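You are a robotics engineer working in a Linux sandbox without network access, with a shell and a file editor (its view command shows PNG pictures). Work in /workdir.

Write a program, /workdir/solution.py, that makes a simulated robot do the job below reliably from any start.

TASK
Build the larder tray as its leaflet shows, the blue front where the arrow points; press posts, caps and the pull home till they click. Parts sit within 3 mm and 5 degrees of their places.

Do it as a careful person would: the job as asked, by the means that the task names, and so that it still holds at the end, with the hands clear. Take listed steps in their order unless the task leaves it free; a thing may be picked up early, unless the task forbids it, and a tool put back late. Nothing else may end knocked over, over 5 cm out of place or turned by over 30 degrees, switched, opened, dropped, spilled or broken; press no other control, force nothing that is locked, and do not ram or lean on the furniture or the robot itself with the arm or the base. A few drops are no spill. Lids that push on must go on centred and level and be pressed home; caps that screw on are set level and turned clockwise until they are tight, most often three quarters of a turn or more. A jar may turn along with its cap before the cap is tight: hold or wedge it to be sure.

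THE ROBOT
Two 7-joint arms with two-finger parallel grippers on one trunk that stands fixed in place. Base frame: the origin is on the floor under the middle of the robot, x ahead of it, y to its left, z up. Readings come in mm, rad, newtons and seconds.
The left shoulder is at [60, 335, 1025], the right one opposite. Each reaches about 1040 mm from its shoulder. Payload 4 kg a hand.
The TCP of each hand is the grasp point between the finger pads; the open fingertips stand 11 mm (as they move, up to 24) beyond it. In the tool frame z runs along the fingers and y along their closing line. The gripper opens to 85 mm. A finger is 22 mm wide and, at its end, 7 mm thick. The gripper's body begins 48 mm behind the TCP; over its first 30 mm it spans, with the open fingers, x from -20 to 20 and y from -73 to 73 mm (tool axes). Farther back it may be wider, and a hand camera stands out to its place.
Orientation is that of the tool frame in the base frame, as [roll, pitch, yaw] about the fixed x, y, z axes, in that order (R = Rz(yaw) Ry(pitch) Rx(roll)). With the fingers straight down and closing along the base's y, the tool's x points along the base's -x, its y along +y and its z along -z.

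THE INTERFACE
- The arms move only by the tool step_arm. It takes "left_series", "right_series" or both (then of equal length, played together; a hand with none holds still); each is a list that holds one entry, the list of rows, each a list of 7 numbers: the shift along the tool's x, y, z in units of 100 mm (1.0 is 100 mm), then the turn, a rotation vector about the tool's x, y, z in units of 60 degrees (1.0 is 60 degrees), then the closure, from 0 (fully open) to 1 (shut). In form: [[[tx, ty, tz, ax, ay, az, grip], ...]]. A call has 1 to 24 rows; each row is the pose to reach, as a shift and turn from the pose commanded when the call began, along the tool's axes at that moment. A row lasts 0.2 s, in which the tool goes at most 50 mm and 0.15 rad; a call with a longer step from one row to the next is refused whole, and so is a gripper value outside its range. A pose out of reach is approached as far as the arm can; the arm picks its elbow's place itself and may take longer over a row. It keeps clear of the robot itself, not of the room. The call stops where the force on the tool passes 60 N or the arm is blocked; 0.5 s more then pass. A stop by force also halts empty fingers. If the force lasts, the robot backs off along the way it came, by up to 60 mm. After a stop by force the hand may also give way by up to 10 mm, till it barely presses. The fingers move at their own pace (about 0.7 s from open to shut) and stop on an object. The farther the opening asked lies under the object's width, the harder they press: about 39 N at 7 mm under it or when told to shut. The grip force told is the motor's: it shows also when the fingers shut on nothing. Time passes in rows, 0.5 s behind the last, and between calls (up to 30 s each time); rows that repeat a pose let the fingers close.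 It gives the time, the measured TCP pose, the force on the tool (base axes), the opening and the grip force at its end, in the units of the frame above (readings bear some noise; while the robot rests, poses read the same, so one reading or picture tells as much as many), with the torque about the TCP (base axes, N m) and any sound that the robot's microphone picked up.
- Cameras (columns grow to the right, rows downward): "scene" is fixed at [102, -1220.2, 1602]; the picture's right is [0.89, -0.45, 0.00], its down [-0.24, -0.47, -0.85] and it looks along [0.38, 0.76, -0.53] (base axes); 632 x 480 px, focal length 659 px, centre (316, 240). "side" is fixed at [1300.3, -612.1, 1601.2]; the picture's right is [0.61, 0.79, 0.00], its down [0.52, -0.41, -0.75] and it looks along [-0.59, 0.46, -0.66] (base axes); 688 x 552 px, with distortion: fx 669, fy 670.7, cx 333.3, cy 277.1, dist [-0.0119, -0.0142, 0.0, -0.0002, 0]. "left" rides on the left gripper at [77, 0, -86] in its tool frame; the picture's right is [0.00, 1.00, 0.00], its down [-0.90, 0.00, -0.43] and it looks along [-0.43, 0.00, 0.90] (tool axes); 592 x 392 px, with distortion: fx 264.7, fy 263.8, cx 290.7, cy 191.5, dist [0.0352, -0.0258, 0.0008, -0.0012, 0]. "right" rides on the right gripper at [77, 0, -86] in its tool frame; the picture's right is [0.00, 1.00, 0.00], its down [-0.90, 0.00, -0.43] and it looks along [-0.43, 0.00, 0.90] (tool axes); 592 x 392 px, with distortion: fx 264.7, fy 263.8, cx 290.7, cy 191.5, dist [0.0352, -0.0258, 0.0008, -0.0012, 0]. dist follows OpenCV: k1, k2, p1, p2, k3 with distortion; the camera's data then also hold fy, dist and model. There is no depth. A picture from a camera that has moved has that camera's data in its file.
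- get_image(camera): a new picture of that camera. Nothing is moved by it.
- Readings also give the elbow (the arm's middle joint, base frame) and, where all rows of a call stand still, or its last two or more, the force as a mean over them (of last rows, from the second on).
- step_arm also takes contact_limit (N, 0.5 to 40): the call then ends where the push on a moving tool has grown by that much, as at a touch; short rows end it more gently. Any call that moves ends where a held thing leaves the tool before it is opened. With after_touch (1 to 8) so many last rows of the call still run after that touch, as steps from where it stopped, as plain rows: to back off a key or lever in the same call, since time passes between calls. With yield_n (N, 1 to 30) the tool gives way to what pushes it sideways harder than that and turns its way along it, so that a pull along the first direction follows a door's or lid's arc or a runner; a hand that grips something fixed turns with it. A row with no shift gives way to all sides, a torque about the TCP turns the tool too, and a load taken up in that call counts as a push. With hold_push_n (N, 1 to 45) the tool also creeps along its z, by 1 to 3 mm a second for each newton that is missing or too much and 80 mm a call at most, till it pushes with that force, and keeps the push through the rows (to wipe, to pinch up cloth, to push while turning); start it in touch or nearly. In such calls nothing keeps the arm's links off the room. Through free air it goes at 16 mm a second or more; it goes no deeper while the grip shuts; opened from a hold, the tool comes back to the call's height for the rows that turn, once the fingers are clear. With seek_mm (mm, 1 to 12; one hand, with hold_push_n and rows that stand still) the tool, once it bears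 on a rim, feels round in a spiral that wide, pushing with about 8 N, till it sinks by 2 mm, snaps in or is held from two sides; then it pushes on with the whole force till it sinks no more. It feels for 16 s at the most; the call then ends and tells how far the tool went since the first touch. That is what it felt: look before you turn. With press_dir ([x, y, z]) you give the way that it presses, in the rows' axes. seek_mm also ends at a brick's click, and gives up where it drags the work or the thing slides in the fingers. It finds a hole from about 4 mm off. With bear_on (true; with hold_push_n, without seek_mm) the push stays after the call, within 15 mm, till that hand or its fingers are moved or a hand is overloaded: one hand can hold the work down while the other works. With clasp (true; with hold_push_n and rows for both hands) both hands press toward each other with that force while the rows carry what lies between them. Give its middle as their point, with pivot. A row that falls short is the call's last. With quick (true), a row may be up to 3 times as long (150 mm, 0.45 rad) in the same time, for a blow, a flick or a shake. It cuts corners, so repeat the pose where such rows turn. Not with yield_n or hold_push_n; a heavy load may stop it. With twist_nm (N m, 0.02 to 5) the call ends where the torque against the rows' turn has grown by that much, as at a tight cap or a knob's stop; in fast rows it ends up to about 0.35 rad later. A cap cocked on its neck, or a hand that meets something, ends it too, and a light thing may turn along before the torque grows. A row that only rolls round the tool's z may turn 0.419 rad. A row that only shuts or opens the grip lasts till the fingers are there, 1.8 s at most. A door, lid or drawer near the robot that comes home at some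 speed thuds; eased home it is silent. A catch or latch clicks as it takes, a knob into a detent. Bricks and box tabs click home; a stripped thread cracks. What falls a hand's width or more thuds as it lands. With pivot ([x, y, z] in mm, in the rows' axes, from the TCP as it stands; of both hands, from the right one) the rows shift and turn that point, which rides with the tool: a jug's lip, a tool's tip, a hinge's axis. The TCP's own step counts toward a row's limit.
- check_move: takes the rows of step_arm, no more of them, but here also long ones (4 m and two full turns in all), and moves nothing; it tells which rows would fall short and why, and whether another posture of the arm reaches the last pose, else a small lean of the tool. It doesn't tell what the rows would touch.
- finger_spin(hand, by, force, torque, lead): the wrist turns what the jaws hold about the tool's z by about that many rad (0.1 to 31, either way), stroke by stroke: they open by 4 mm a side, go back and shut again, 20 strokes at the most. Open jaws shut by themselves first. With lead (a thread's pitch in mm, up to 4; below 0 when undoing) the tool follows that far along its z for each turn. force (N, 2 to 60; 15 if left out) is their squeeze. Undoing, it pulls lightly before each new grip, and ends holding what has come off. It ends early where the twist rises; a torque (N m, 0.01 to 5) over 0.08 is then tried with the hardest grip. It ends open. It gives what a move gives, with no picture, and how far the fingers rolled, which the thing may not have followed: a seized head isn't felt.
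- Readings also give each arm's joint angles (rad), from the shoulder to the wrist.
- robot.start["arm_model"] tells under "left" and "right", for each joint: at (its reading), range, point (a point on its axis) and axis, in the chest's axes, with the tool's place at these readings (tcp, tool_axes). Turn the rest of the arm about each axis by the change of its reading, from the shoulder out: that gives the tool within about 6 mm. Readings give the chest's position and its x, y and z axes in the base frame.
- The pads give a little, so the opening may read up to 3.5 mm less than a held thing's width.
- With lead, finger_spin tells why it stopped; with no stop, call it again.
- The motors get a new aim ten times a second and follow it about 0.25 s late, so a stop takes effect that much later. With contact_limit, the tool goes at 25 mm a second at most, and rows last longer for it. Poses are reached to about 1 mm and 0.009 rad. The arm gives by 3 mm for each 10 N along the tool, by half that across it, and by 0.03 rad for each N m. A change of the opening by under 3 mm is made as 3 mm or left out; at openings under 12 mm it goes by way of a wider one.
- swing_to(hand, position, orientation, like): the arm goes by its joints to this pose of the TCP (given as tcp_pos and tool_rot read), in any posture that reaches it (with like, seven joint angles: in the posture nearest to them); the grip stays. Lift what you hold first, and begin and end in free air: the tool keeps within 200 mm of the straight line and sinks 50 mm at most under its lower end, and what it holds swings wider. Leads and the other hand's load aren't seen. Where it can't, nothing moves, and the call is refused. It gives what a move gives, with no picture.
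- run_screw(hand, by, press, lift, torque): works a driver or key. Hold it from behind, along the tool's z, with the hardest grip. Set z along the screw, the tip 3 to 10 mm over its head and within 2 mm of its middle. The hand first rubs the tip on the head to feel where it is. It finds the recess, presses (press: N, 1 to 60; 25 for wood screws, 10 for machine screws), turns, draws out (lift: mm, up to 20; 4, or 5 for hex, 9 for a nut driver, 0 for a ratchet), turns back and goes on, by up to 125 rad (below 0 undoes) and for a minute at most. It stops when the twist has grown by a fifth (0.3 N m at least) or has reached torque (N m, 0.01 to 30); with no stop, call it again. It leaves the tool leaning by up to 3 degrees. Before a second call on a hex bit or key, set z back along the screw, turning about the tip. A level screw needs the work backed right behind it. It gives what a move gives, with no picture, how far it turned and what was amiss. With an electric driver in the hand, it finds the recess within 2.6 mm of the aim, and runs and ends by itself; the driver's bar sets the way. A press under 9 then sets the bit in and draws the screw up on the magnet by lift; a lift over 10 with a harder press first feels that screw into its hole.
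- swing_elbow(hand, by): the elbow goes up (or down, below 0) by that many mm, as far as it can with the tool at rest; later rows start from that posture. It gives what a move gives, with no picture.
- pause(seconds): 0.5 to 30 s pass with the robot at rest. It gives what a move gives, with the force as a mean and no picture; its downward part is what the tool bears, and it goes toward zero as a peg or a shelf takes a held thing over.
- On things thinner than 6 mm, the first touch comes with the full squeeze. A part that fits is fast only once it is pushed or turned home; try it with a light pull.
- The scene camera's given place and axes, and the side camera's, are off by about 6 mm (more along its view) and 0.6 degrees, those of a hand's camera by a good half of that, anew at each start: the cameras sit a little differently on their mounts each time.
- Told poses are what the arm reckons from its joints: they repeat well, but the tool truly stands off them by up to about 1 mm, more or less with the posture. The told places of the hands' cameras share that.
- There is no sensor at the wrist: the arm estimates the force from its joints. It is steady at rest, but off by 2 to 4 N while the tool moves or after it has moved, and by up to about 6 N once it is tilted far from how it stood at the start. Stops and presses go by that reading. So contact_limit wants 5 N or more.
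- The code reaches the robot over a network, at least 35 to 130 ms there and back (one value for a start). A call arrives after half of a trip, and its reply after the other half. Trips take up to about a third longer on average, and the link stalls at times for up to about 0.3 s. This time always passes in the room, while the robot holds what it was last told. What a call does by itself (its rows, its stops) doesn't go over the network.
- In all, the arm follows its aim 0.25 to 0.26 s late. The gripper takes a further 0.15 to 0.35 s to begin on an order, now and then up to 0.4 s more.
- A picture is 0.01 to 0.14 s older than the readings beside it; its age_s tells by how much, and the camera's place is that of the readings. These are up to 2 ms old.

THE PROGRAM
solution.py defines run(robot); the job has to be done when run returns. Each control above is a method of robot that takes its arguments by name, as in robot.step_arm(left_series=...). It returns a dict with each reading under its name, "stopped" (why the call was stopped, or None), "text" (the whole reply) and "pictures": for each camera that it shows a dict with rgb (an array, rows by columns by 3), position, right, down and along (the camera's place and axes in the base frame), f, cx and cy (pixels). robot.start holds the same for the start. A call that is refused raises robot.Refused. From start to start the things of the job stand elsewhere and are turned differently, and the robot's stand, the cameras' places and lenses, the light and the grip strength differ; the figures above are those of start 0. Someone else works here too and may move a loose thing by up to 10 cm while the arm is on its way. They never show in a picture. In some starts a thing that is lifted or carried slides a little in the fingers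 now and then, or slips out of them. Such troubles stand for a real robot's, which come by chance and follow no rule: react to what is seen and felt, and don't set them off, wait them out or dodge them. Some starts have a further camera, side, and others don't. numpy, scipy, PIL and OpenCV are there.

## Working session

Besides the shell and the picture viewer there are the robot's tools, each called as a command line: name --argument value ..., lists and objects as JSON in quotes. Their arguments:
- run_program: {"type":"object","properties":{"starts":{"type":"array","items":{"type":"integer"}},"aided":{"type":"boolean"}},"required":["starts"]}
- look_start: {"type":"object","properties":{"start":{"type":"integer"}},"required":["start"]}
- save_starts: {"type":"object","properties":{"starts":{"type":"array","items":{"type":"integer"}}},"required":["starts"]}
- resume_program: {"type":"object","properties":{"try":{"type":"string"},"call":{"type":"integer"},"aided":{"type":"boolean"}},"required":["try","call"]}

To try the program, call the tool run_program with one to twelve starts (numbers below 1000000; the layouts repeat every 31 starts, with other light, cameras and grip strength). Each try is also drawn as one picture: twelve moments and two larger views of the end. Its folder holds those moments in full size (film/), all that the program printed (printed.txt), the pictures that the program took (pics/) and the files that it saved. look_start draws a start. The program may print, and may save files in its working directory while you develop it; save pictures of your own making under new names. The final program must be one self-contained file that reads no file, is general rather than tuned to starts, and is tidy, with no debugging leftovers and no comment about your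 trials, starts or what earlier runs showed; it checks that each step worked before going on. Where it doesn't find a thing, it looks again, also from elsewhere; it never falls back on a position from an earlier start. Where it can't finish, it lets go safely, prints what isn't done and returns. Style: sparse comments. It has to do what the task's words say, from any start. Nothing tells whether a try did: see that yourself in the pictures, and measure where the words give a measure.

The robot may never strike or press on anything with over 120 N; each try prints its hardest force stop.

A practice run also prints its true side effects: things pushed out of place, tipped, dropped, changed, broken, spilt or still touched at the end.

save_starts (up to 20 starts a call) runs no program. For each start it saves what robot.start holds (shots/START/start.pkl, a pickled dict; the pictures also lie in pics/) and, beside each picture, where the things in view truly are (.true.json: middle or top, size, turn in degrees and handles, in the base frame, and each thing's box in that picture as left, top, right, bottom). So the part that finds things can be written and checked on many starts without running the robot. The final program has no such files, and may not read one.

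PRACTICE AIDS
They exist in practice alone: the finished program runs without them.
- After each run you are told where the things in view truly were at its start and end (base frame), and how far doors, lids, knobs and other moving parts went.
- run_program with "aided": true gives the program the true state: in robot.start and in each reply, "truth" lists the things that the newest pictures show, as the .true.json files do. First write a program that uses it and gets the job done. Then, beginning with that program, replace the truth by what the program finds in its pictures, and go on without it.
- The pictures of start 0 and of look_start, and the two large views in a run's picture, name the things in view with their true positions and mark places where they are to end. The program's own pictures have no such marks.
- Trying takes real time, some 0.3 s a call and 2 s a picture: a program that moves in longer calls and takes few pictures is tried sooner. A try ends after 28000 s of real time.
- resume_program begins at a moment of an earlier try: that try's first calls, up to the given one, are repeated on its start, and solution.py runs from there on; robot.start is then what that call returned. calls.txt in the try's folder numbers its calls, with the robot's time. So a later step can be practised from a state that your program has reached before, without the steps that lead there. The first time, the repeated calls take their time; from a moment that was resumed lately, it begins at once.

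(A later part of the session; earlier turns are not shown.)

```bash
cd /workdir; mkdir -p w; cat > w/mont.py <<'E'
import pickle, numpy as np, cv2, sys
from PIL import Image
def load(s): return pickle.load(open(f'/workdir/shots/{s}/start.pkl','rb'))
cam=sys.argv[1]; ss=[int(a) for a in sys.argv[2].split(',')]
ims=[]
for s in ss:
    p=load(s)['pictures']
    im=p[cam]['rgb'] if cam in p else np.zeros((480,632,3),np.uint8)
    im=cv2.resize(np.array(im),(640,480)); cv2.putText(im,str(s),(5,25),0,1,(255,255,0),2); ims.append(im)
while len(ims)%3: ims.append(ims[0]*0)
Image.fromarray(np.vstack([np.hstack(ims[i:i+3]) for i in range(0,len(ims),3)])).save('/workdir/w/m.png')
E
python3 w/mont.py scene 0,1,2,3,4,5,6,7,8
python3 - <<'E'
import json,glob,pickle
for s in range(31):
    th={}
    for f in glob.glob(f'/workdir/shots/{s}/pics/*.true.json'):
        for t in json.load(open(f))['things']:
            th[(t['name'],tuple(t['centre']))]=t
    S=pickle.load(open(f'/workdir/shots/{s}/start.pkl','rb'))
    print(s,S['left_tcp_pos'],S['right_tcp_pos'],S['chest position'],{k:(v['rgb'].shape[:2],v['f']) for k,v in S['pictures'].items()})
    if s<8:
      for k in sorted(th): t=th[k]; print('    ',t['name'],t['centre'],t['size'],t['yaw'],t['tilt'],{a:b for a,b in t.items() if a not in('name','centre','size','yaw','tilt','foot_top_z','box')})
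E
```

```text
0 [446.3, 109.5, 1057.6] [407.5, -359.7, 1098.3] [0.1, 0.1, 1024.9] {'scene': ((480, 632), 659.4), 'right': ((392, 592), 264.7), 'left': ((392, 592), 264.7), 'side': ((552, 688), 669.0)}
     back panel [763.0, -396.0, 803.0] [6.0, 164.0, 94.0] -90.0 0 {}
     corner post [625.0, -439.0, 811.0] [26.0, 26.0, 113.0] -90.0 0 {}
     corner post [625.0, -383.0, 811.0] [26.0, 26.0, 113.0] -90.0 0 {}
     corner post [625.0, -327.0, 811.0] [26.0, 26.0, 113.0] -90.0 0 {}
     corner post [625.0, -271.0, 811.0] [26.0, 26.0, 113.0] -90.0 0 {}
     cross divider [763.0, -344.0, 781.0] [6.0, 172.0, 50.0] -90.0 0 {}
     cross divider [763.0, -292.0, 781.0] [6.0, 172.0, 50.0] -90.0 0 {}
     front panel [763.0, -448.0, 803.0] [6.0, 164.0, 94.0] -90.0 0 {}
     gallery rail [695.0, 187.0, 770.0] [284.0, 12.0, 12.0] 0.0 0 {}
     gallery rail [695.0, 235.0, 770.0] [284.0, 12.0, 12.0] 0.0 0 {}
     long divider [695.0, 288.0, 781.0] [292.0, 6.0, 50.0] 0.0 0 {}
     post cap [550.0, -314.0, 758.0] [27.0, 27.0, 12.0] -34.0 0 {}
     post cap [558.0, -206.0, 758.0] [27.0, 27.0, 12.0] 123.0 0 {}
     post cap [560.0, -386.0, 758.0] [27.0, 27.0, 12.0] -90.0 0 {}
     side pane [695.0, 340.0, 785.0] [284.0, 6.0, 58.0] 0.0 0 {}
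     side pane [695.0, 390.0, 785.0] [284.0, 6.0, 58.0] 0.0 0 {}
1 [375.8, -16.3, 1011.1] [482.7, -399.9, 1020.1] [-0.0, 0.0, 1025.0] {'scene': ((480, 632), 659.4), 'right': ((392, 592), 264.7), 'left': ((392, 592), 264.7), 'side': ((552, 688), 739.9)}
     back panel [763.0, -446.0, 803.0] [6.0, 164.0, 94.0] -90.0 0 {}
     corner post [625.0, -489.0, 811.0] [26.0, 26.0, 113.0] -90.0 0 {}
     corner post [625.0, -433.0, 811.0] [26.0, 26.0, 113.0] -90.0 0 {}
     corner post [625.0, -377.0, 811.0] [26.0, 26.0, 113.0] -90.0 0 {}
     corner post [625.0, -321.0, 811.0] [26.0, 26.0, 113.0] -90.0 0 {}
     cross divider [763.0, -394.0, 781.0] [6.0, 172.0, 50.0] -90.0 0 {}
     cross divider [763.0, -342.0, 781.0] [6.0, 172.0, 50.0] -90.0 0 {}
     front panel [763.0, -498.0, 803.0] [6.0, 164.0, 94.0] -90.0 0 {}
     gallery rail [695.0, 137.0, 770.0] [284.0, 12.0, 12.0] 0.0 0 {}
     gallery rail [695.0, 185.0, 770.0] [284.0, 12.0, 12.0] 0.0 0 {}
     long divider [695.0, 238.0, 781.0] [292.0, 6.0, 50.0] 0.0 0 {}
     post cap [538.0, -421.0, 758.0] [27.0, 27.0, 12.0] -143.0 0 {}
     post cap [539.0, -255.0, 758.0] [27.0, 27.0, 12.0] -136.0 0 {}
     post cap [618.0, -536.0, 753.0] [27.0, 27.0, 12.0] 7.0 33 {}
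     side pane [695.0, 290.0, 785.0] [284.0, 6.0, 58.0] 0.0 0 {}
     side pane [695.0, 340.0, 785.0] [284.0, 6.0, 58.0] 0.0 0 {}
2 [453.9, 74.5, 1049.5] [508.9, -382.1, 1041.3] [-0.0, -0.0, 1024.9] {'scene': ((480, 632), 242.6), 'right': ((392, 592), 264.7), 'left': ((392, 592), 264.7), 'side': ((552, 688), 724.9)}
     back panel [763.0, -396.0, 803.0] [6.0, 164.0, 94.0] -90.0 0 {}
     corner post [625.0, -439.0, 811.0] [26.0, 26.0, 113.0] -90.0 0 {}
     corner post [625.0, -383.0, 811.0] [26.0, 26.0, 113.0] -90.0 0 {}
     corner post [625.0, -327.0, 811.0] [26.0, 26.0, 113.0] -90.0 0 {}
     corner post [625.0, -271.0, 811.0] [26.0, 26.0, 113.0] -90.0 0 {}
     cross divider [763.0, -344.0, 781.0] [6.0, 172.0, 50.0] -90.0 0 {}
     cross divider [763.0, -292.0, 781.0] [6.0, 172.0, 50.0] -90.0 0 {}
     front panel [763.0, -448.0, 803.0] [6.0, 164.0, 94.0] -90.0 0 {}
     gallery rail [695.0, 187.0, 770.0] [284.0, 12.0, 12.0] 0.0 0 {}
     gallery rail [695.0, 235.0, 770.0] [284.0, 12.0, 12.0] 0.0 0 {}
     long divider [695.0, 288.0, 781.0] [292.0, 6.0, 50.0] 0.0 0 {}
     post cap [518.0, -393.0, 753.0] [27.0, 27.0, 12.0] 169.0 35 {}
     post cap [556.0, -216.0, 758.0] [27.0, 27.0, 12.0] -92.0 0 {}
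     post cap [567.0, -437.0, 758.0] [27.0, 27.0, 12.0] -94.0 0 {}
     side pane [695.0, 340.0, 785.0] [284.0, 6.0, 58.0] 0.0 0 {}
     side pane [695.0, 390.0, 785.0] [284.0, 6.0, 58.0] 0.0 0 {}
3 [443.2, 119.1, 1060.6] [461.5, -287.3, 1083.5] [-0.1, 0.0, 1024.8] {'scene': ((480, 632), 659.4), 'right': ((392, 592), 264.7), 'left': ((392, 592), 264.7), 'side': ((552, 688), 739.9)}
     back panel [763.0, -296.0, 803.0] [6.0, 164.0, 94.0] -90.0 0 {}
     corner post [625.0, -339.0, 811.0] [26.0, 26.0, 113.0] -90.0 0 {}
     corner post [625.0, -283.0, 811.0] [26.0, 26.0, 113.0] -90.0 0 {}
     corner post [625.0, -227.0, 811.0] [26.0, 26.0, 113.0] -90.0 0 {}
     corner post [625.0, -171.0, 811.0] [26.0, 26.0, 113.0] -90.0 0 {}
     cross divider [763.0, -244.0, 781.0] [6.0, 172.0, 50.0] -90.0 0 {}
     cross divider [763.0, -192.0, 781.0] [6.0, 172.0, 50.0] -90.0 0 {}
     front panel [763.0, -348.0, 803.0] [6.0, 164.0, 94.0] -90.0 0 {}
     gallery rail [695.0, 287.0, 770.0] [284.0, 12.0, 12.0] 0.0 0 {}
     gallery rail [695.0, 335.0, 770.0] [284.0, 12.0, 12.0] 0.0 0 {}
     long divider [695.0, 388.0, 781.0] [292.0, 6.0, 50.0] 0.0 0 {}
     post cap [533.0, -217.0, 758.0] [27.0, 27.0, 12.0] -100.0 0 {}
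     post cap [578.0, -16.0, 758.0] [27.0, 27.0, 12.0] -101.0 0 {}
     post cap [582.0, -234.0, 758.0] [27.0, 27.0, 12.0] -158.0 0 {}
     side pane [695.0, 440.0, 785.0] [284.0, 6.0, 58.0] 0.0 0 {}
     side pane [695.0, 490.0, 785.0] [284.0, 6.0, 58.0] 0.0 0 {}
4 [432.0, 157.8, 1059.2] [418.1, -193.0, 1079.3] [-0.0, -0.1, 1024.7] {'scene': ((480, 632), 635.7), 'right': ((392, 592), 264.7), 'left': ((392, 592), 264.7), 'side': ((552, 688), 739.9)}
     back panel [763.0, -296.0, 803.0] [6.0, 164.0, 94.0] -90.0 0 {}
     corner post [625.0, -339.0, 811.0] [26.0, 26.0, 113.0] -90.0 0 {}
     corner post [625.0, -283.0, 811.0] [26.0, 26.0, 113.0] -90.0 0 {}
     corner post [625.0, -227.0, 811.0] [26.0, 26.0, 113.0] -90.0 0 {}
     corner post [625.0, -171.0, 811.0] [26.0, 26.0, 113.0] -90.0 0 {}
     cross divider [763.0, -244.0, 781.0] [6.0, 172.0, 50.0] -90.0 0 {}
     cross divider [763.0, -192.0, 781.0] [6.0, 172.0, 50.0] -90.0 0 {}
     front panel [763.0, -348.0, 803.0] [6.0, 164.0, 94.0] -90.0 0 {}
     gallery rail [695.0, 287.0, 770.0] [284.0, 12.0, 12.0] 0.0 0 {}
     gallery rail [695.0, 335.0, 770.0] [284.0, 12.0, 12.0] 0.0 0 {}
     long divider [695.0, 388.0, 781.0] [292.0, 6.0, 50.0] 0.0 0 {}
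     post cap [521.0, -139.0, 753.0] [27.0, 27.0, 12.0] 90.0 37 {}
     post cap [526.0, -222.0, 756.0] [27.0, 27.0, 12.0] -130.0 38 {}
     post cap [542.0, 27.0, 758.0] [27.0, 27.0, 12.0] -22.0 0 {}
     side pane [695.0, 440.0, 785.0] [284.0, 6.0, 58.0] 0.0 0 {}
     side pane [695.0, 490.0, 785.0] [284.0, 6.0, 58.0] 0.0 0 {}
5 [375.5, 24.6, 1008.2] [430.4, -332.7, 1075.8] [0.1, 0.1, 1024.7] {'scene': ((480, 632), 415.1), 'right': ((392, 592), 264.7), 'left': ((392, 592), 264.7), 'side': ((552, 688), 627.2)}
     back panel [763.0, -446.0, 803.0] [6.0, 164.0, 94.0] -90.0 0 {}
     corner post [625.0, -489.0, 811.0] [26.0, 26.0, 113.0] -90.0 0 {}
     corner post [625.0, -433.0, 811.0] [26.0, 26.0, 113.0] -90.0 0 {}
     corner post [625.0, -377.0, 811.0] [26.0, 26.0, 113.0] -90.0 0 {}
     corner post [625.0, -321.0, 811.0] [26.0, 26.0, 113.0] -90.0 0 {}
     cross divider [763.0, -394.0, 781.0] [6.0, 172.0, 50.0] -90.0 0 {}
     cross divider [763.0, -342.0, 781.0] [6.0, 172.0, 50.0] -90.0 0 {}
     front panel [763.0, -498.0, 803.0] [6.0, 164.0, 94.0] -90.0 0 {}
     gallery rail [695.0, 137.0, 770.0] [284.0, 12.0, 12.0] 0.0 0 {}
     gallery rail [695.0, 185.0, 770.0] [284.0, 12.0, 12.0] 0.0 0 {}
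     long divider [695.0, 238.0, 781.0] [292.0, 6.0, 50.0] 0.0 0 {}
     post cap [502.0, -497.0, 746.0] [27.0, 27.0, 12.0] 2.0 180 {}
     post cap [564.0, -159.0, 758.0] [27.0, 27.0, 12.0] -92.0 0 {}
     post cap [570.0, -307.0, 758.0] [27.0, 27.0, 12.0] -121.0 0 {}
     side pane [695.0, 290.0, 785.0] [284.0, 6.0, 58.0] 0.0 0 {}
     side pane [695.0, 340.0, 785.0] [284.0, 6.0, 58.0] 0.0 0 {}
6 [442.4, 124.3, 1075.6] [455.8, -295.4, 1091.2] [0.0, -0.0, 1024.8] {'scene': ((480, 632), 311.2), 'right': ((392, 592), 264.7), 'left': ((392, 592), 264.7), 'side': ((552, 688), 739.9)}
     back panel [763.0, -296.0, 803.0] [6.0, 164.0, 94.0] -90.0 0 {}
     corner post [625.0, -339.0, 811.0] [26.0, 26.0, 113.0] -90.0 0 {}
     corner post [625.0, -283.0, 811.0] [26.0, 26.0, 113.0] -90.0 0 {}
     corner post [625.0, -227.0, 811.0] [26.0, 26.0, 113.0] -90.0 0 {}
     corner post [625.0, -171.0, 811.0] [26.0, 26.0, 113.0] -90.0 0 {}
     cross divider [763.0, -244.0, 781.0] [6.0, 172.0, 50.0] -90.0 0 {}
     cross divider [763.0, -192.0, 781.0] [6.0, 172.0, 50.0] -90.0 0 {}
     front panel [763.0, -348.0, 803.0] [6.0, 164.0, 94.0] -90.0 0 {}
     gallery rail [695.0, 287.0, 770.0] [284.0, 12.0, 12.0] 0.0 0 {}
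     gallery rail [695.0, 335.0, 770.0] [284.0, 12.0, 12.0] 0.0 0 {}
     long divider [695.0, 388.0, 781.0] [292.0, 6.0, 50.0] 0.0 0 {}
     post cap [518.0, -149.0, 752.0] [27.0, 27.0, 12.0] -179.0 31 {}
     post cap [542.0, -54.0, 758.0] [27.0, 27.0, 12.0] -109.0 0 {}
     post cap [549.0, -277.0, 758.0] [27.0, 27.0, 12.0] -56.0 0 {}
     side pane [695.0, 440.0, 785.0] [284.0, 6.0, 58.0] 0.0 0 {}
     side pane [695.0, 490.0, 785.0] [284.0, 6.0, 58.0] 0.0 0 {}
7 [443.5, 122.2, 1075.6] [472.0, -269.7, 1020.0] [-0.0, -0.1, 1024.8] {'scene': ((480, 632), 278.0), 'right': ((392, 592), 264.7), 'left': ((392, 592), 264.7), 'side': ((552, 688), 739.9)}
     back panel [763.0, -296.0, 803.0] [6.0, 164.0, 94.0] -90.0 0 {}
     corner post [625.0, -339.0, 811.0] [26.0, 26.0, 113.0] -90.0 0 {}
     corner post [625.0, -283.0, 811.0] [26.0, 26.0, 113.0] -90.0 0 {}
     corner post [625.0, -227.0, 811.0] [26.0, 26.0, 113.0] -90.0 0 {}
     corner post [625.0, -171.0, 811.0] [26.0, 26.0, 113.0] -90.0 0 {}
     cross divider [763.0, -244.0, 781.0] [6.0, 172.0, 50.0] -90.0 0 {}
     cross divider [763.0, -192.0, 781.0] [6.0, 172.0, 50.0] -90.0 0 {}
     front panel [763.0, -348.0, 803.0] [6.0, 164.0, 94.0] -90.0 0 {}
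     gallery rail [695.0, 287.0, 770.0] [284.0, 12.0, 12.0] 0.0 0 {}
     gallery rail [695.0, 335.0, 770.0] [284.0, 12.0, 12.0] 0.0 0 {}
     long divider [695.0, 388.0, 781.0] [292.0, 6.0, 50.0] 0.0 0 {}
     post cap [520.0, -113.0, 752.0] [27.0, 27.0, 12.0] 0.0 34 {}
     post cap [568.0, -58.0, 758.0] [27.0, 27.0, 12.0] -72.0 0 {}
     post cap [579.0, -263.0, 758.0] [27.0, 27.0, 12.0] 100.0 0 {}
     side pane [695.0, 440.0, 785.0] [284.0, 6.0, 58.0] 0.0 0 {}
     side pane [695.0, 490.0, 785.0] [284.0, 6.0, 58.0] 0.0 0 {}
8 [535.3, 91.2, 994.1] [480.7, -403.3, 1030.9] [-0.2, -0.1, 1024.9] {'scene': ((480, 632), 311.8), 'right': ((392, 592), 264.7), 'left': ((392, 592), 264.7), 'side': ((552, 688), 739.9)}
9 [444.1, 118.7, 1042.6] [365.7, -690.3, 1032.2] [0.0, -0.2, 1024.6] {'scene': ((480, 632), 659.4), 'right': ((392, 592), 264.7), 'left': ((392, 592), 264.7), 'side': ((552, 688), 739.9)}
10 [449.0, 99.6, 1100.3] [503.3, -432.6, 1047.1] [0.1, -0.2, 1024.6] {'scene': ((480, 632), 659.4), 'right': ((392, 592), 264.7), 'left': ((392, 592), 264.7), 'side': ((552, 688), 685.3)}
11 [436.9, 143.8, 1066.8] [485.4, -320.1, 1057.5] [0.0, 0.1, 1024.7] {'scene': ((480, 632), 588.1), 'right': ((392, 592), 264.7), 'left': ((392, 592), 264.7), 'side': ((552, 688), 739.9)}
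12 [447.0, 106.2, 1061.5] [458.3, -292.2, 1085.9] [-0.1, 0.0, 1024.9] {'scene': ((480, 632), 573.8), 'right': ((392, 592), 264.7), 'left': ((392, 592), 264.7), 'side': ((552, 688), 739.9)}
13 [521.2, 154.7, 1006.3] [482.0, -251.0, 1065.7] [-0.0, -0.1, 1024.8] {'scene': ((480, 632), 659.4), 'right': ((392, 592), 264.7), 'left': ((392, 592), 264.7), 'side': ((552, 688), 739.9)}
14 [439.7, 134.1, 1095.8] [481.1, -253.1, 1052.4] [-0.0, -0.1, 1024.8] {'scene': ((480, 632), 289.7), 'right': ((392, 592), 264.7), 'left': ((392, 592), 264.7), 'side': ((552, 688), 625.9)}
15 [452.2, 81.6, 1025.2] [502.7, -325.2, 1012.5] [0.0, -0.0, 1024.8] {'scene': ((480, 632), 412.7), 'right': ((392, 592), 264.7), 'left': ((392, 592), 264.7), 'side': ((552, 688), 631.8)}
16 [452.3, 86.4, 1069.9] [442.6, -396.1, 1039.7] [0.0, -0.2, 1024.8] {'scene': ((480, 632), 430.3), 'right': ((392, 592), 264.7), 'left': ((392, 592), 264.7), 'side': ((552, 688), 676.1)}
17 [376.3, -14.5, 995.9] [471.0, -413.8, 1056.8] [-0.1, 0.0, 1024.9] {'scene': ((480, 632), 659.4), 'right': ((392, 592), 264.7), 'left': ((392, 592), 264.7), 'side': ((552, 688), 739.9)}
18 [422.2, 182.9, 1073.6] [462.5, -285.8, 1028.9] [-0.0, -0.2, 1024.9] {'scene': ((480, 632), 659.4), 'right': ((392, 592), 264.7), 'left': ((392, 592), 264.7), 'side': ((552, 688), 738.4)}
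19 [442.4, 124.9, 1062.1] [450.1, -305.0, 1076.3] [-0.1, -0.2, 1024.9] {'scene': ((480, 632), 322.4), 'right': ((392, 592), 264.7), 'left': ((392, 592), 264.7)}
20 [374.9, 34.8, 1046.8] [447.2, -308.8, 1067.1] [0.0, -0.2, 1024.9] {'scene': ((480, 632), 570.0), 'right': ((392, 592), 264.7), 'left': ((392, 592), 264.7), 'side': ((552, 688), 739.9)}
21 [375.4, -19.9, 1016.5] [500.2, -583.3, 1006.3] [0.0, 0.0, 1024.6] {'scene': ((480, 632), 659.4), 'right': ((392, 592), 264.7), 'left': ((392, 592), 264.7), 'side': ((552, 688), 739.9)}
22 [538.9, 70.5, 1095.1] [441.5, -318.2, 1040.2] [-0.2, 0.0, 1024.8] {'scene': ((480, 632), 304.1), 'right': ((392, 592), 264.7), 'left': ((392, 592), 264.7), 'side': ((552, 688), 739.9)}
23 [435.0, 149.5, 1066.7] [548.4, -405.2, 1018.2] [0.0, -0.1, 1024.8] {'scene': ((480, 632), 298.1), 'right': ((392, 592), 264.7), 'left': ((392, 592), 264.7), 'side': ((552, 688), 688.4)}
24 [454.8, 67.9, 1073.3] [558.9, -339.7, 996.6] [-0.2, 0.0, 1024.9] {'scene': ((480, 632), 659.4), 'right': ((392, 592), 264.7), 'left': ((392, 592), 264.7), 'side': ((552, 688), 739.9)}
25 [441.8, 129.4, 1072.8] [527.2, -339.5, 1005.9] [-0.1, -0.1, 1024.7] {'scene': ((480, 632), 437.5), 'right': ((392, 592), 264.7), 'left': ((392, 592), 264.7), 'side': ((552, 688), 699.4)}
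26 [538.5, 72.9, 1063.8] [320.0, -723.5, 1007.9] [0.1, -0.0, 1024.8] {'scene': ((480, 632), 659.4), 'right': ((392, 592), 264.7), 'left': ((392, 592), 264.7), 'side': ((552, 688), 362.9)}
27 [375.7, -18.2, 1045.2] [465.1, -533.8, 1068.4] [0.2, -0.0, 1024.7] {'scene': ((480, 632), 345.8), 'right': ((392, 592), 264.7), 'left': ((392, 592), 264.7), 'side': ((552, 688), 739.9)}
28 [447.5, 107.5, 1084.3] [459.7, -290.1, 1042.6] [-0.1, 0.1, 1024.8] {'scene': ((480, 632), 659.4), 'right': ((392, 592), 264.7), 'left': ((392, 592), 264.7), 'side': ((552, 688), 739.9)}
29 [516.2, 170.8, 1032.4] [406.3, -215.8, 1093.4] [0.1, -0.1, 1024.8] {'scene': ((480, 632), 613.6), 'right': ((392, 592), 264.7), 'left': ((392, 592), 264.7), 'side': ((552, 688), 739.9)}
30 [455.3, 63.5, 1091.8] [495.6, -385.7, 1017.5] [0.0, 0.0, 1024.7] {'scene': ((480, 632), 408.5), 'right': ((392, 592), 264.7), 'left': ((392, 592), 264.7), 'side': ((552, 688), 710.5)}
```

View /workdir/w/m.png

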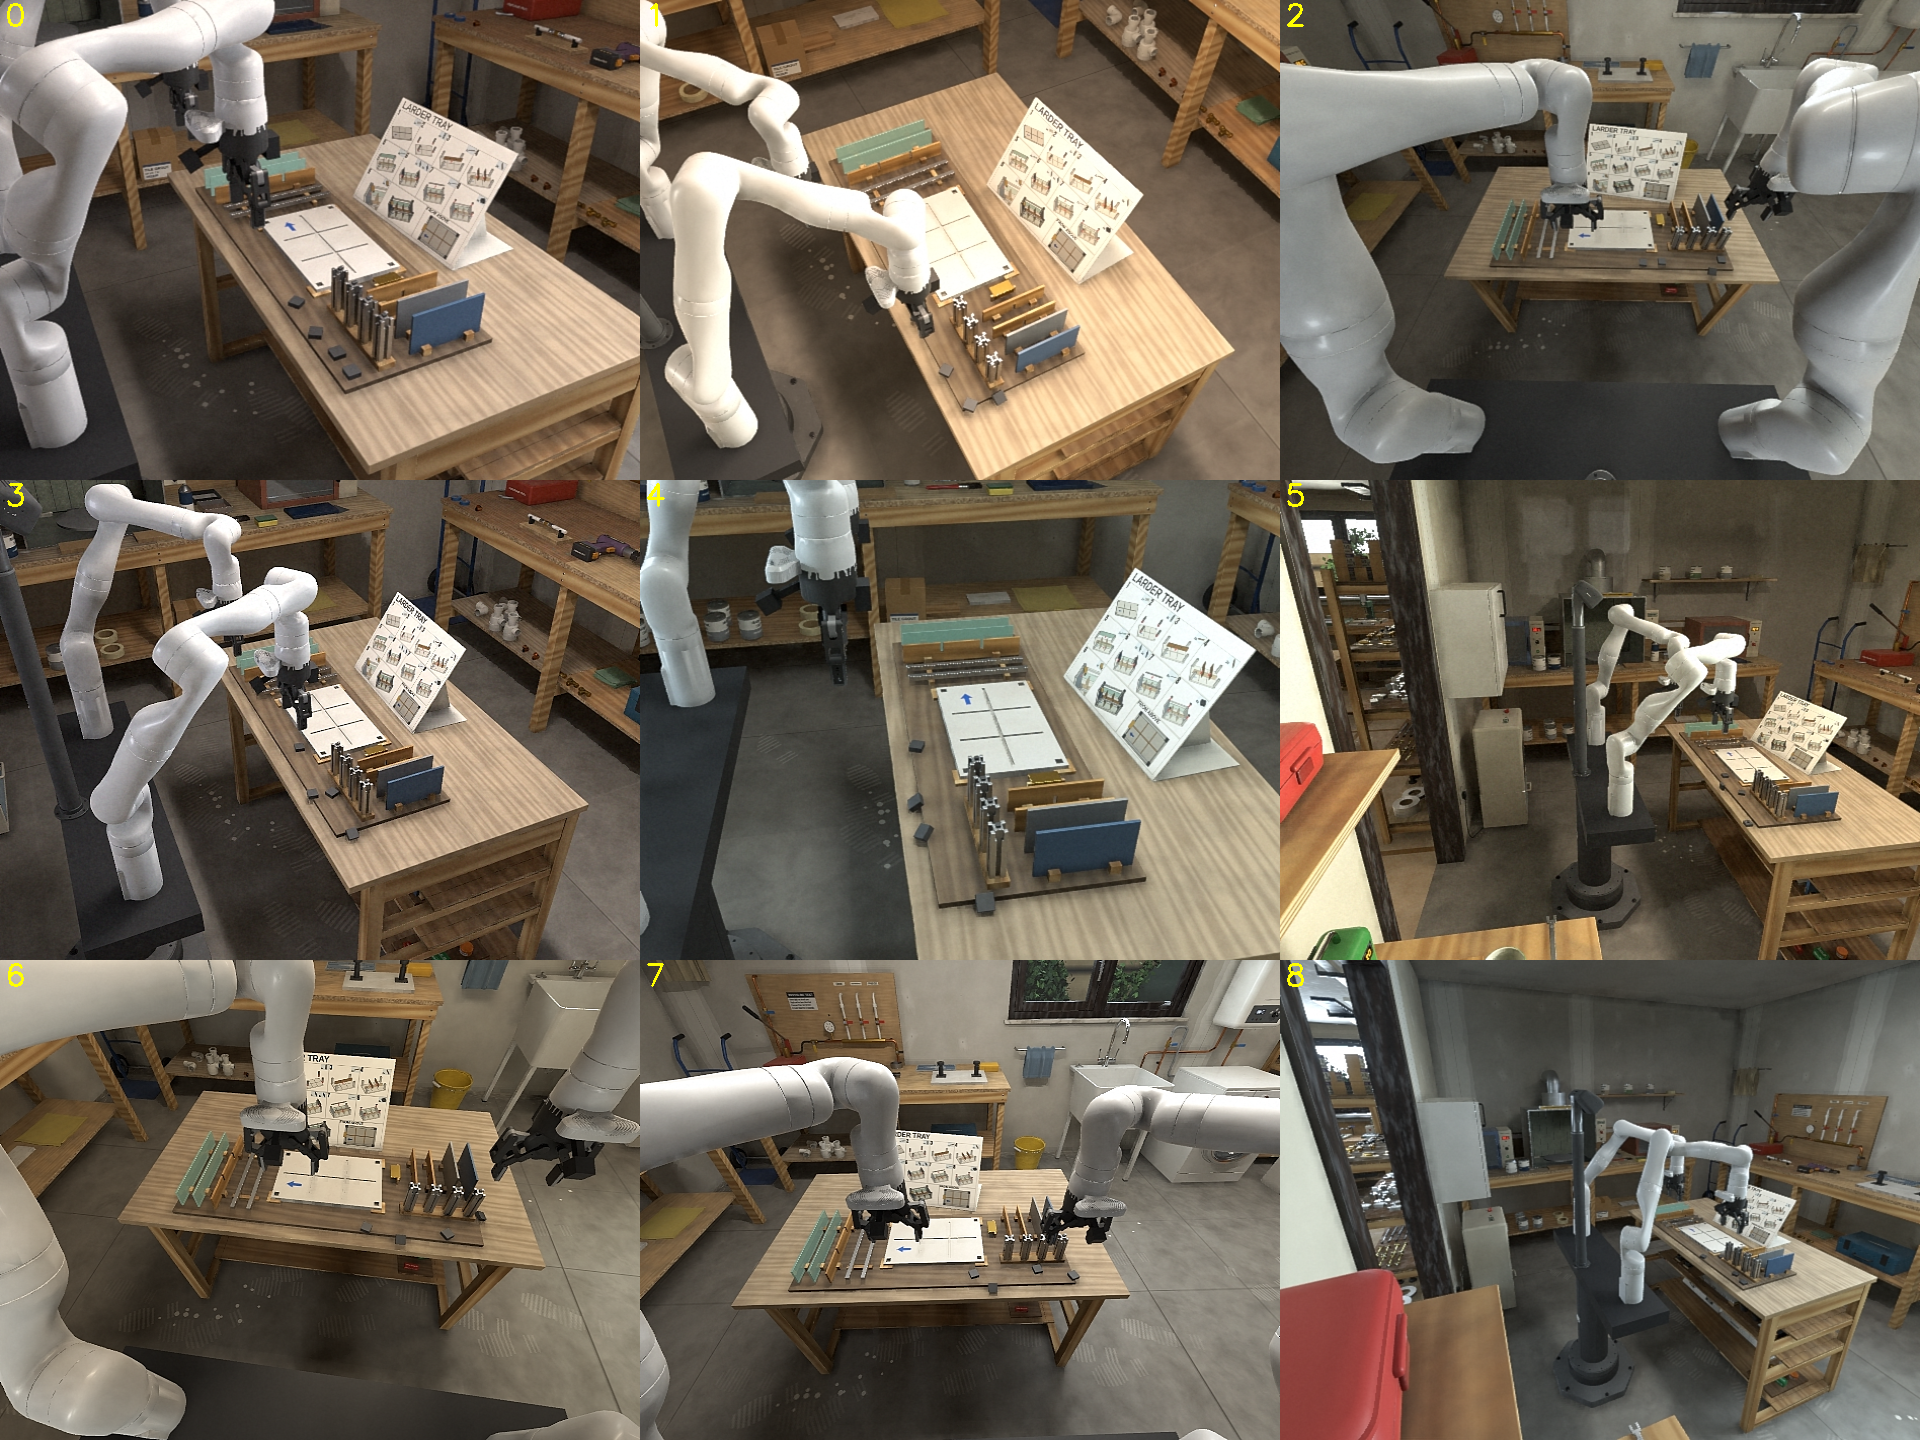

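```bash
cd /workdir; python3 - <<'E'
import json,glob,pickle
for s in range(31):
    th={}
    for f in glob.glob(f'/workdir/shots/{s}/pics/*.true.json'):
        for t in json.load(open(f))['things']:
            th[(t['name'],tuple(t['centre']))]=t
    S=pickle.load(open(f'/workdir/shots/{s}/start.pkl','rb'))
    fp=[t for k,t in th.items() if k[0]=='front panel'][0]
    ld=[t for k,t in th.items() if k[0]=='long divider'][0]
    print(s,len(th),fp['centre'],fp['yaw'],ld['centre'],[(t['centre'],t['yaw'],t['tilt']) for k,t in th.items() if k[0]=='post cap'], set(k[0] for k in th)-{'back panel','corner post','cross divider','front panel','gallery rail','long divider','post cap','side pane'})
for s in range(31):
    S=pickle.load(open(f'/workdir/shots/{s}/start.pkl','rb'))
    print(s,S['left_tool_rot'],S['right_tool_rot'],S['left_joint angles'],S['right_joint angles'],S['pictures']['scene']['position'], S['pictures']['left']['dist'],S['pictures']['left']['cx'])
E
```

```text
0 16 [763.0, -448.0, 803.0] -90.0 [695.0, 288.0, 781.0] [([550.0, -314.0, 758.0], -34.0, 0), ([558.0, -206.0, 758.0], 123.0, 0), ([560.0, -386.0, 758.0], -90.0, 0)] set()
1 16 [763.0, -498.0, 803.0] -90.0 [695.0, 238.0, 781.0] [([539.0, -255.0, 758.0], -136.0, 0), ([538.0, -421.0, 758.0], -143.0, 0), ([618.0, -536.0, 753.0], 7.0, 33)] set()
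2 16 [763.0, -448.0, 803.0] -90.0 [695.0, 288.0, 781.0] [([567.0, -437.0, 758.0], -94.0, 0), ([556.0, -216.0, 758.0], -92.0, 0), ([518.0, -393.0, 753.0], 169.0, 35)] set()
3 16 [763.0, -348.0, 803.0] -90.0 [695.0, 388.0, 781.0] [([533.0, -217.0, 758.0], -100.0, 0), ([582.0, -234.0, 758.0], -158.0, 0), ([578.0, -16.0, 758.0], -101.0, 0)] set()
4 16 [763.0, -348.0, 803.0] -90.0 [695.0, 388.0, 781.0] [([521.0, -139.0, 753.0], 90.0, 37), ([542.0, 27.0, 758.0], -22.0, 0), ([526.0, -222.0, 756.0], -130.0, 38)] set()
5 16 [763.0, -498.0, 803.0] -90.0 [695.0, 238.0, 781.0] [([564.0, -159.0, 758.0], -92.0, 0), ([502.0, -497.0, 746.0], 2.0, 180), ([570.0, -307.0, 758.0], -121.0, 0)] set()
6 16 [763.0, -348.0, 803.0] -90.0 [695.0, 388.0, 781.0] [([518.0, -149.0, 752.0], -179.0, 31), ([542.0, -54.0, 758.0], -109.0, 0), ([549.0, -277.0, 758.0], -56.0, 0)] set()
7 16 [763.0, -348.0, 803.0] -90.0 [695.0, 388.0, 781.0] [([520.0, -113.0, 752.0], 0.0, 34), ([568.0, -58.0, 758.0], -72.0, 0), ([579.0, -263.0, 758.0], 100.0, 0)] set()
8 16 [763.0, -448.0, 803.0] -90.0 [695.0, 288.0, 781.0] [([626.0, -228.0, 758.0], 164.0, 0), ([576.0, -378.0, 758.0], 26.0, 0), ([543.0, -191.0, 758.0], 22.0, 0)] set()
9 16 [763.0, -348.0, 803.0] -90.0 [695.0, 388.0, 781.0] [([715.0, -384.0, 753.0], -177.0, 34), ([540.0, -81.0, 758.0], -158.0, 0), ([610.0, -385.0, 753.0], -94.0, 34)] set()
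10 16 [763.0, -448.0, 803.0] -90.0 [695.0, 288.0, 781.0] [([580.0, -225.0, 758.0], -12.0, 0), ([548.0, -386.0, 758.0], 127.0, 0), ([580.0, -280.0, 758.0], -167.0, 0)] set()
11 16 [763.0, -348.0, 803.0] -90.0 [695.0, 388.0, 781.0] [([536.0, -158.0, 758.0], 17.0, 0), ([545.0, -90.0, 758.0], 113.0, 0), ([560.0, -286.0, 758.0], -90.0, 0)] set()
12 16 [763.0, -348.0, 803.0] -90.0 [695.0, 388.0, 781.0] [([547.0, -29.0, 758.0], 11.0, 0), ([671.0, -383.0, 754.0], -20.0, 31), ([581.0, -77.0, 758.0], 78.0, 0)] set()
13 16 [763.0, -348.0, 803.0] -90.0 [695.0, 388.0, 781.0] [([536.0, 2.0, 758.0], 150.0, 0), ([535.0, -201.0, 758.0], -143.0, 0), ([560.0, -286.0, 758.0], -90.0, 0)] set()
14 16 [763.0, -348.0, 803.0] -90.0 [695.0, 388.0, 781.0] [([570.0, -28.0, 758.0], -76.0, 0), ([521.0, -44.0, 753.0], 89.0, 36), ([536.0, -297.0, 758.0], 35.0, 0)] set()
15 16 [763.0, -398.0, 803.0] -90.0 [695.0, 338.0, 781.0] [([526.0, -61.0, 756.0], -63.0, 39), ([564.0, -185.0, 758.0], 170.0, 0), ([554.0, -274.0, 758.0], 4.0, 0)] set()
16 16 [763.0, -448.0, 803.0] -90.0 [695.0, 288.0, 781.0] [([577.0, -169.0, 758.0], -20.0, 0), ([573.0, -222.0, 758.0], -59.0, 0), ([534.0, -57.0, 758.0], -74.0, 0)] set()
17 16 [763.0, -498.0, 803.0] -90.0 [695.0, 238.0, 781.0] [([572.0, -17.0, 758.0], -44.0, 0), ([520.0, -369.0, 753.0], 84.0, 32), ([554.0, -237.0, 758.0], 159.0, 0)] set()
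18 16 [763.0, -348.0, 803.0] -90.0 [695.0, 388.0, 781.0] [([536.0, -179.0, 758.0], 102.0, 0), ([576.0, -6.0, 758.0], -43.0, 0), ([560.0, -286.0, 758.0], -90.0, 0)] set()
19 16 [763.0, -398.0, 803.0] -90.0 [695.0, 338.0, 781.0] [([563.0, -60.0, 758.0], 127.0, 0), ([576.0, -335.0, 758.0], 28.0, 0), ([532.0, -163.0, 758.0], 114.0, 0)] set()
20 16 [763.0, -498.0, 803.0] -90.0 [695.0, 238.0, 781.0] [([547.0, -277.0, 758.0], -136.0, 0), ([575.0, -168.0, 758.0], 75.0, 0), ([516.0, -152.0, 753.0], -90.0, 90)] set()
21 16 [763.0, -548.0, 803.0] -90.0 [695.0, 188.0, 781.0] [([560.0, -370.0, 758.0], -90.0, 0), ([558.0, -311.0, 758.0], 152.0, 0), ([571.0, -494.0, 758.0], 41.0, 0)] set()
22 16 [763.0, -498.0, 803.0] -90.0 [695.0, 238.0, 781.0] [([551.0, -229.0, 758.0], 119.0, 0), ([564.0, -278.0, 758.0], -97.0, 0), ([526.0, -456.0, 756.0], -62.0, 38)] set()
23 16 [763.0, -398.0, 803.0] -90.0 [695.0, 338.0, 781.0] [([561.0, -146.0, 758.0], -28.0, 0), ([547.0, -289.0, 758.0], -141.0, 0), ([560.0, -336.0, 758.0], -90.0, 0)] set()
24 16 [763.0, -448.0, 803.0] -90.0 [695.0, 288.0, 781.0] [([521.0, -342.0, 753.0], -90.0, 37), ([552.0, -101.0, 758.0], 15.0, 0), ([786.0, -485.0, 753.0], -178.0, 34)] set()
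25 16 [763.0, -348.0, 803.0] -90.0 [695.0, 388.0, 781.0] [([565.0, -6.0, 758.0], -62.0, 0), ([558.0, -123.0, 758.0], 60.0, 0), ([538.0, -264.0, 758.0], 73.0, 0)] set()
26 16 [763.0, -448.0, 803.0] -90.0 [695.0, 288.0, 781.0] [([563.0, -142.0, 758.0], -128.0, 0), ([519.0, -308.0, 752.0], 91.0, 32), ([532.0, -385.0, 758.0], 40.0, 0)] set()
27 16 [763.0, -548.0, 803.0] -90.0 [695.0, 188.0, 781.0] [([565.0, -185.0, 758.0], 81.0, 0), ([725.0, -585.0, 754.0], 109.0, 30), ([555.0, -274.0, 758.0], 127.0, 0)] set()
28 16 [763.0, -448.0, 803.0] -90.0 [695.0, 288.0, 781.0] [([560.0, -270.0, 758.0], -90.0, 0), ([522.0, -69.0, 753.0], 1.0, 40), ([569.0, -200.0, 758.0], 3.0, 0)] set()
29 16 [763.0, -398.0, 803.0] -90.0 [695.0, 338.0, 781.0] [([580.0, -177.0, 758.0], 17.0, 0), ([532.0, -111.0, 758.0], 37.0, 0), ([556.0, -230.0, 758.0], 12.0, 0)] set()
30 16 [763.0, -448.0, 803.0] -90.0 [695.0, 288.0, 781.0] [([858.0, -120.0, 758.0], -52.0, 0), ([556.0, -157.0, 758.0], 110.0, 0), ([580.0, -389.0, 758.0], -166.0, 0)] set()
0 [-3.142, 0.0, 3.14] [-3.14, 0.0, -3.14] [0.044, 0.415, -0.721, 1.405, 0.272, 1.422, 2.379] [1.955, -0.62, 1.307, 1.627, 0.6, 1.677, 2.512] [  102.  -1220.2  1602. ] [ 0.0352 -0.0258  0.0008 -0.0012  0.    ] 290.7
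1 [-3.141, 0.0, -3.141] [-3.142, 0.0, 3.141] [0.747, 0.415, -0.122, 1.449, 0.051, 1.279, 2.269] [0.452, 0.387, 0.888, 1.592, -0.307, 1.309, -2.662] [  247.1 -1065.5  2188.3] [ 0.0352 -0.0258  0.0008 -0.0012  0.    ] 290.7
2 [3.142, 0.0, -3.141] [3.142, 0.002, 3.142] [0.353, 0.415, -0.346, 1.347, 0.14, 1.403, 2.449] [0.572, 0.501, 1.112, 1.466, -0.449, 1.45, -2.597] [2.5100e+01 1.2000e+00 1.4979e+03] [ 0.0352 -0.0258  0.0008 -0.0012  0.    ] 290.7
3 [3.141, -0.002, 3.14] [3.141, 0.0, 3.139] [0.007, 0.4, -0.742, 1.419, 0.267, 1.426, 2.396] [-0.723, 0.541, -1.386, 1.457, 0.531, 1.573, 2.508] [   21.2 -1436.   1945.1] [ 0.0352 -0.0258  0.0008 -0.0012  0.    ] 290.7
4 [-3.141, 0.0, 3.141] [3.142, 0.0, 3.14] [-0.084, 0.321, -0.709, 1.513, 0.211, 1.386, 2.501] [-0.265, 0.258, -0.813, 1.539, 0.188, 1.426, 2.581] [  461.2 -1011.   1511.1] [ 0.0352 -0.0258  0.0008 -0.0012  0.    ] 290.7
5 [-3.142, 0.0, 3.14] [-3.14, 0.002, 3.14] [0.754, 0.344, -0.017, 1.562, 0.005, 1.236, 2.372] [2.112, -0.679, 1.363, 1.634, 0.667, 1.651, 2.4] [ -227.6 -1695.7  1666.3] [ 0.0352 -0.0258  0.0008 -0.0012  0.    ] 290.7
6 [3.142, 0.0, 3.14] [-3.14, 0.004, -3.142] [0.126, 0.342, -0.529, 1.396, 0.171, 1.449, 2.492] [-0.764, 0.524, -1.407, 1.457, 0.518, 1.587, 2.534] [  24.1   10.3 1497.5] [ 0.0352 -0.0258  0.0008 -0.0012  0.    ] 290.7
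7 [3.141, 0.0, 3.141] [3.141, 0.002, 3.142] [0.12, 0.351, -0.548, 1.389, 0.182, 1.452, 2.48] [-0.635, 0.581, -1.274, 1.581, 0.564, 1.398, 2.449] [  33.7   -3.  1512.8] [ 0.0352 -0.0258  0.0008 -0.0012  0.    ] 290.7
8 [-3.14, -0.002, 3.142] [-3.14, 0.002, 3.14] [0.182, 0.628, -0.527, 1.23, 0.305, 1.361, 2.456] [0.681, 0.592, 1.429, 1.578, -0.588, 1.485, -2.365] [ -474.4 -1326.   1603.9] [ 0.0352 -0.0258  0.0008 -0.0012  0.    ] 290.7
9 [-3.141, 0.0, 3.14] [-3.141, 0.0, 3.141] [0.126, 0.37, -0.543, 1.47, 0.194, 1.354, 2.463] [-0.66, 0.41, 0.321, 1.396, -0.129, 1.356, -2.157] [  482.8 -1032.8  2089.8] [ 0.0352 -0.0258  0.0008 -0.0012  0.    ] 290.7
10 [3.142, 0.002, 3.141] [-3.141, 0.001, -3.141] [0.26, 0.365, -0.419, 1.265, 0.147, 1.539, 2.482] [0.447, 0.499, 1.101, 1.442, -0.445, 1.466, -2.494] [   71.7 -1233.4  1570. ] [ 0.0352 -0.0258  0.0008 -0.0012  0.    ] 290.7
11 [3.142, 0.0, -3.142] [3.141, 0.002, -3.142] [0.091, 0.309, -0.508, 1.464, 0.15, 1.407, 2.539] [-0.724, 0.552, -1.25, 1.463, 0.522, 1.497, 2.627] [ 623.  -920.  1636.5] [ 0.0352 -0.0258  0.0008 -0.0012  0.    ] 290.7
12 [-3.141, 0.002, 3.138] [3.141, 0.002, 3.14] [0.244, 0.361, -0.408, 1.395, 0.143, 1.414, 2.492] [-0.747, 0.538, -1.405, 1.463, 0.531, 1.578, 2.515] [ 658.7 -859.9 1834.2] [ 0.0352 -0.0258  0.0008 -0.0012  0.    ] 290.7
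13 [3.141, 0.0, -3.141] [-3.142, 0.002, 3.14] [-0.047, 0.565, -0.702, 1.354, 0.361, 1.351, 2.485] [-0.513, 0.501, -1.133, 1.429, 0.452, 1.492, 2.536] [1308.7 -355.6 2077.5] [ 0.0352 -0.0258  0.0008 -0.0012  0.    ] 290.7
14 [3.141, 0.0, 3.14] [3.14, 0.0, -3.142] [0.162, 0.307, -0.443, 1.363, 0.131, 1.499, 2.546] [-0.572, 0.59, -1.299, 1.464, 0.565, 1.508, 2.429] [  26.     4.3 1499.4] [ 0.0352 -0.0258  0.0008 -0.0012  0.    ] 290.7
15 [-3.141, 0.0, 3.142] [-3.141, 0.0, -3.141] [0.248, 0.436, -0.485, 1.422, 0.204, 1.333, 2.4] [-0.74, 0.784, -1.468, 1.511, 0.778, 1.539, 2.426] [ -186.6 -1591.4  1632.1] [ 0.0352 -0.0258  0.0008 -0.0012  0.    ] 290.7
16 [-3.14, 0.0, 3.142] [3.142, 0.0, 3.14] [0.305, 0.391, -0.382, 1.321, 0.143, 1.454, 2.464] [0.616, 0.291, 1.04, 1.67, -0.257, 1.328, -2.676] [ -146.1 -1515.8  2140.6] [ 0.0352 -0.0258  0.0008 -0.0012  0.    ] 290.7
17 [3.141, 0.0, -3.14] [-3.14, 0.002, -3.14] [0.742, 0.424, -0.126, 1.485, 0.054, 1.236, 2.265] [0.51, 0.365, 1.025, 1.534, -0.314, 1.417, -2.608] [ -513.1 -1720.1  1762.4] [ 0.0352 -0.0258  0.0008 -0.0012  0.    ] 290.7
18 [3.14, 0.0, 3.14] [3.142, 0.0, 3.14] [-0.096, 0.246, -0.62, 1.536, 0.145, 1.407, 2.611] [-0.712, 0.572, -1.333, 1.595, 0.564, 1.421, 2.47] [  184.3 -1060.7  1764.9] [ 0.0352 -0.0258  0.0008 -0.0012  0.    ] 290.7
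19 [3.14, -0.002, 3.14] [-3.142, 0.0, 3.14] [0.119, 0.351, -0.536, 1.431, 0.178, 1.41, 2.485] [-0.819, 0.574, -1.491, 1.517, 0.571, 1.573, 2.487] [3.290e+01 1.500e+00 1.511e+03] [ 0.0352 -0.0258  0.0008 -0.0012  0.    ] 290.7
20 [3.141, 0.0, 3.142] [3.14, 0.0, 3.14] [0.682, 0.305, -0.094, 1.492, 0.03, 1.346, 2.363] [-0.843, 0.602, -1.529, 1.55, 0.6, 1.562, 2.457] [ 719.2 -968.2 1864.5] [ 0.0352 -0.0258  0.0008 -0.0012  0.    ] 290.7
21 [3.14, -0.004, 3.138] [-3.142, 0.0, 3.142] [0.805, 0.415, -0.044, 1.426, 0.017, 1.304, 2.295] [-0.178, 0.539, 0.592, 1.332, -0.297, 1.358, -2.375] [ 1069.7 -1257.6  1778.5] [ 0.0352 -0.0258  0.0008 -0.0012  0.    ] 290.7
22 [3.142, 0.0, -3.141] [3.138, 0.002, -3.141] [0.333, 0.609, -0.368, 0.888, 0.209, 1.674, 2.524] [-0.883, 0.677, -1.599, 1.637, 0.675, 1.534, 2.389] [  30.8   -2.3 1507.1] [ 0.0352 -0.0258  0.0008 -0.0012  0.    ] 290.7
23 [-3.142, 0.0, -3.141] [3.141, 0.004, 3.141] [-0.094, 0.346, -0.768, 1.475, 0.239, 1.417, 2.463] [0.489, 0.67, 1.206, 1.372, -0.621, 1.506, -2.466] [  26.9    4.4 1500.6] [ 0.0352 -0.0258  0.0008 -0.0012  0.    ] 290.7
24 [-3.141, 0.0, 3.14] [3.141, -0.002, 3.14] [0.367, 0.417, -0.347, 1.267, 0.138, 1.48, 2.443] [0.503, 0.599, 0.913, 1.393, -0.471, 1.377, -2.728] [  324.6 -1371.9  2244.4] [ 0.0352 -0.0258  0.0008 -0.0012  0.    ] 290.7
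25 [3.142, 0.0, -3.141] [3.142, 0.0, 3.141] [0.108, 0.337, -0.536, 1.414, 0.173, 1.438, 2.499] [0.536, 0.503, 0.885, 1.491, -0.393, 1.335, -2.759] [ -115.9 -1365.7  2292.6] [ 0.0352 -0.0258  0.0008 -0.0012  0.    ] 290.7
26 [-3.14, 0.0, 3.141] [-3.142, 0.0, 3.141] [0.264, 0.62, -0.485, 0.998, 0.274, 1.578, 2.475] [-1.127, 0.431, -0.211, 1.442, 0.093, 1.278, -2.232] [ 856.8 -852.  2256.7] [ 0.0352 -0.0258  0.0008 -0.0012  0.    ] 290.7
27 [-3.141, 0.0, 3.14] [3.141, 0.0, 3.141] [0.899, 0.391, 0.103, 1.37, -0.04, 1.382, 2.346] [0.002, 0.387, 0.716, 1.381, -0.251, 1.464, -2.438] [-3895.   -706.5  2173. ] [ 0.0352 -0.0258  0.0008 -0.0012  0.    ] 290.7
28 [3.142, 0.0, 3.141] [3.142, 0.002, 3.14] [0.257, 0.353, -0.393, 1.332, 0.133, 1.484, 2.503] [-0.754, 0.644, -1.484, 1.573, 0.644, 1.515, 2.393] [  830.6 -1247.3  1926.2] [ 0.0352 -0.0258  0.0008 -0.0012  0.    ] 290.7
29 [-3.141, 0.0, 3.141] [-3.141, 0.002, 3.14] [-0.07, 0.517, -0.681, 1.333, 0.319, 1.401, 2.543] [-0.62, 0.349, -1.295, 1.545, 0.337, 1.501, 2.459] [ 635.  -852.2 2054.2] [ 0.0352 -0.0258  0.0008 -0.0012  0.    ] 290.7
30 [-3.141, 0.0, 3.14] [-3.138, 0.003, -3.14] [0.386, 0.421, -0.339, 1.203, 0.136, 1.541, 2.442] [0.691, 0.627, 1.401, 1.571, -0.62, 1.468, -2.398] [ -185.7 -1551.6  2018.4] [ 0.0352 -0.0258  0.0008 -0.0012  0.    ] 290.7
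```

look_start --start 4

```text
t: 0.0
left_tcp_pos: [432.0, 157.8, 1059.2]
left_tool_rot: [-3.141, 0.0, 3.141]
left_ft_force: [0.0, 0.0, 0.0]
left_ft_torque: [0.0, 0.0, 0.0]
left_opening: 85.2
left_finger_force: 0.1
left_joint angles: [-0.084, 0.321, -0.709, 1.513, 0.211, 1.386, 2.501]
left_elbow: [187.9, 347.9, 1425.0]
right_tcp_pos: [418.1, -193.0, 1079.3]
right_tool_rot: [3.142, 0.0, 3.14]
right_ft_force: [0.0, 0.0, 0.0]
right_ft_torque: [0.0, 0.0, 0.0]
right_opening: 85.2
right_finger_force: 0.1
right_joint angles: [-0.265, 0.258, -0.813, 1.539, 0.188, 1.426, 2.581]
right_elbow: [157.1, -364.0, 1432.9]
chest position: [-0.0, -0.1, 1024.7]
chest axes: [[1.0, 0.0, 0.0], [0.0, 1.0, 0.0], [0.0, 0.0, 1.0]]
pictures: runs/003_start4/pics/000_scene.png, runs/003_start4/pics/000_right.png, runs/003_start4/pics/000_left.png, runs/003_start4/pics/000_side.png
```

```bash
cd /workdir; python3 - <<'E'
import pickle,numpy as np,cv2
from PIL import Image
S=pickle.load(open('shots/4/start.pkl','rb'))
a=S['pictures']['scene']['rgb']
Image.fromarray(cv2.resize(np.array(a)[70:460,220:632],None,fx=4,fy=4,interpolation=cv2.INTER_CUBIC)).save('w/a.png')
a=S['pictures']['side']['rgb']
Image.fromarray(cv2.resize(np.array(a),None,fx=2.5,fy=2.5,interpolation=cv2.INTER_CUBIC)).save('w/b.png')
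E
```

```text
(no output)
```

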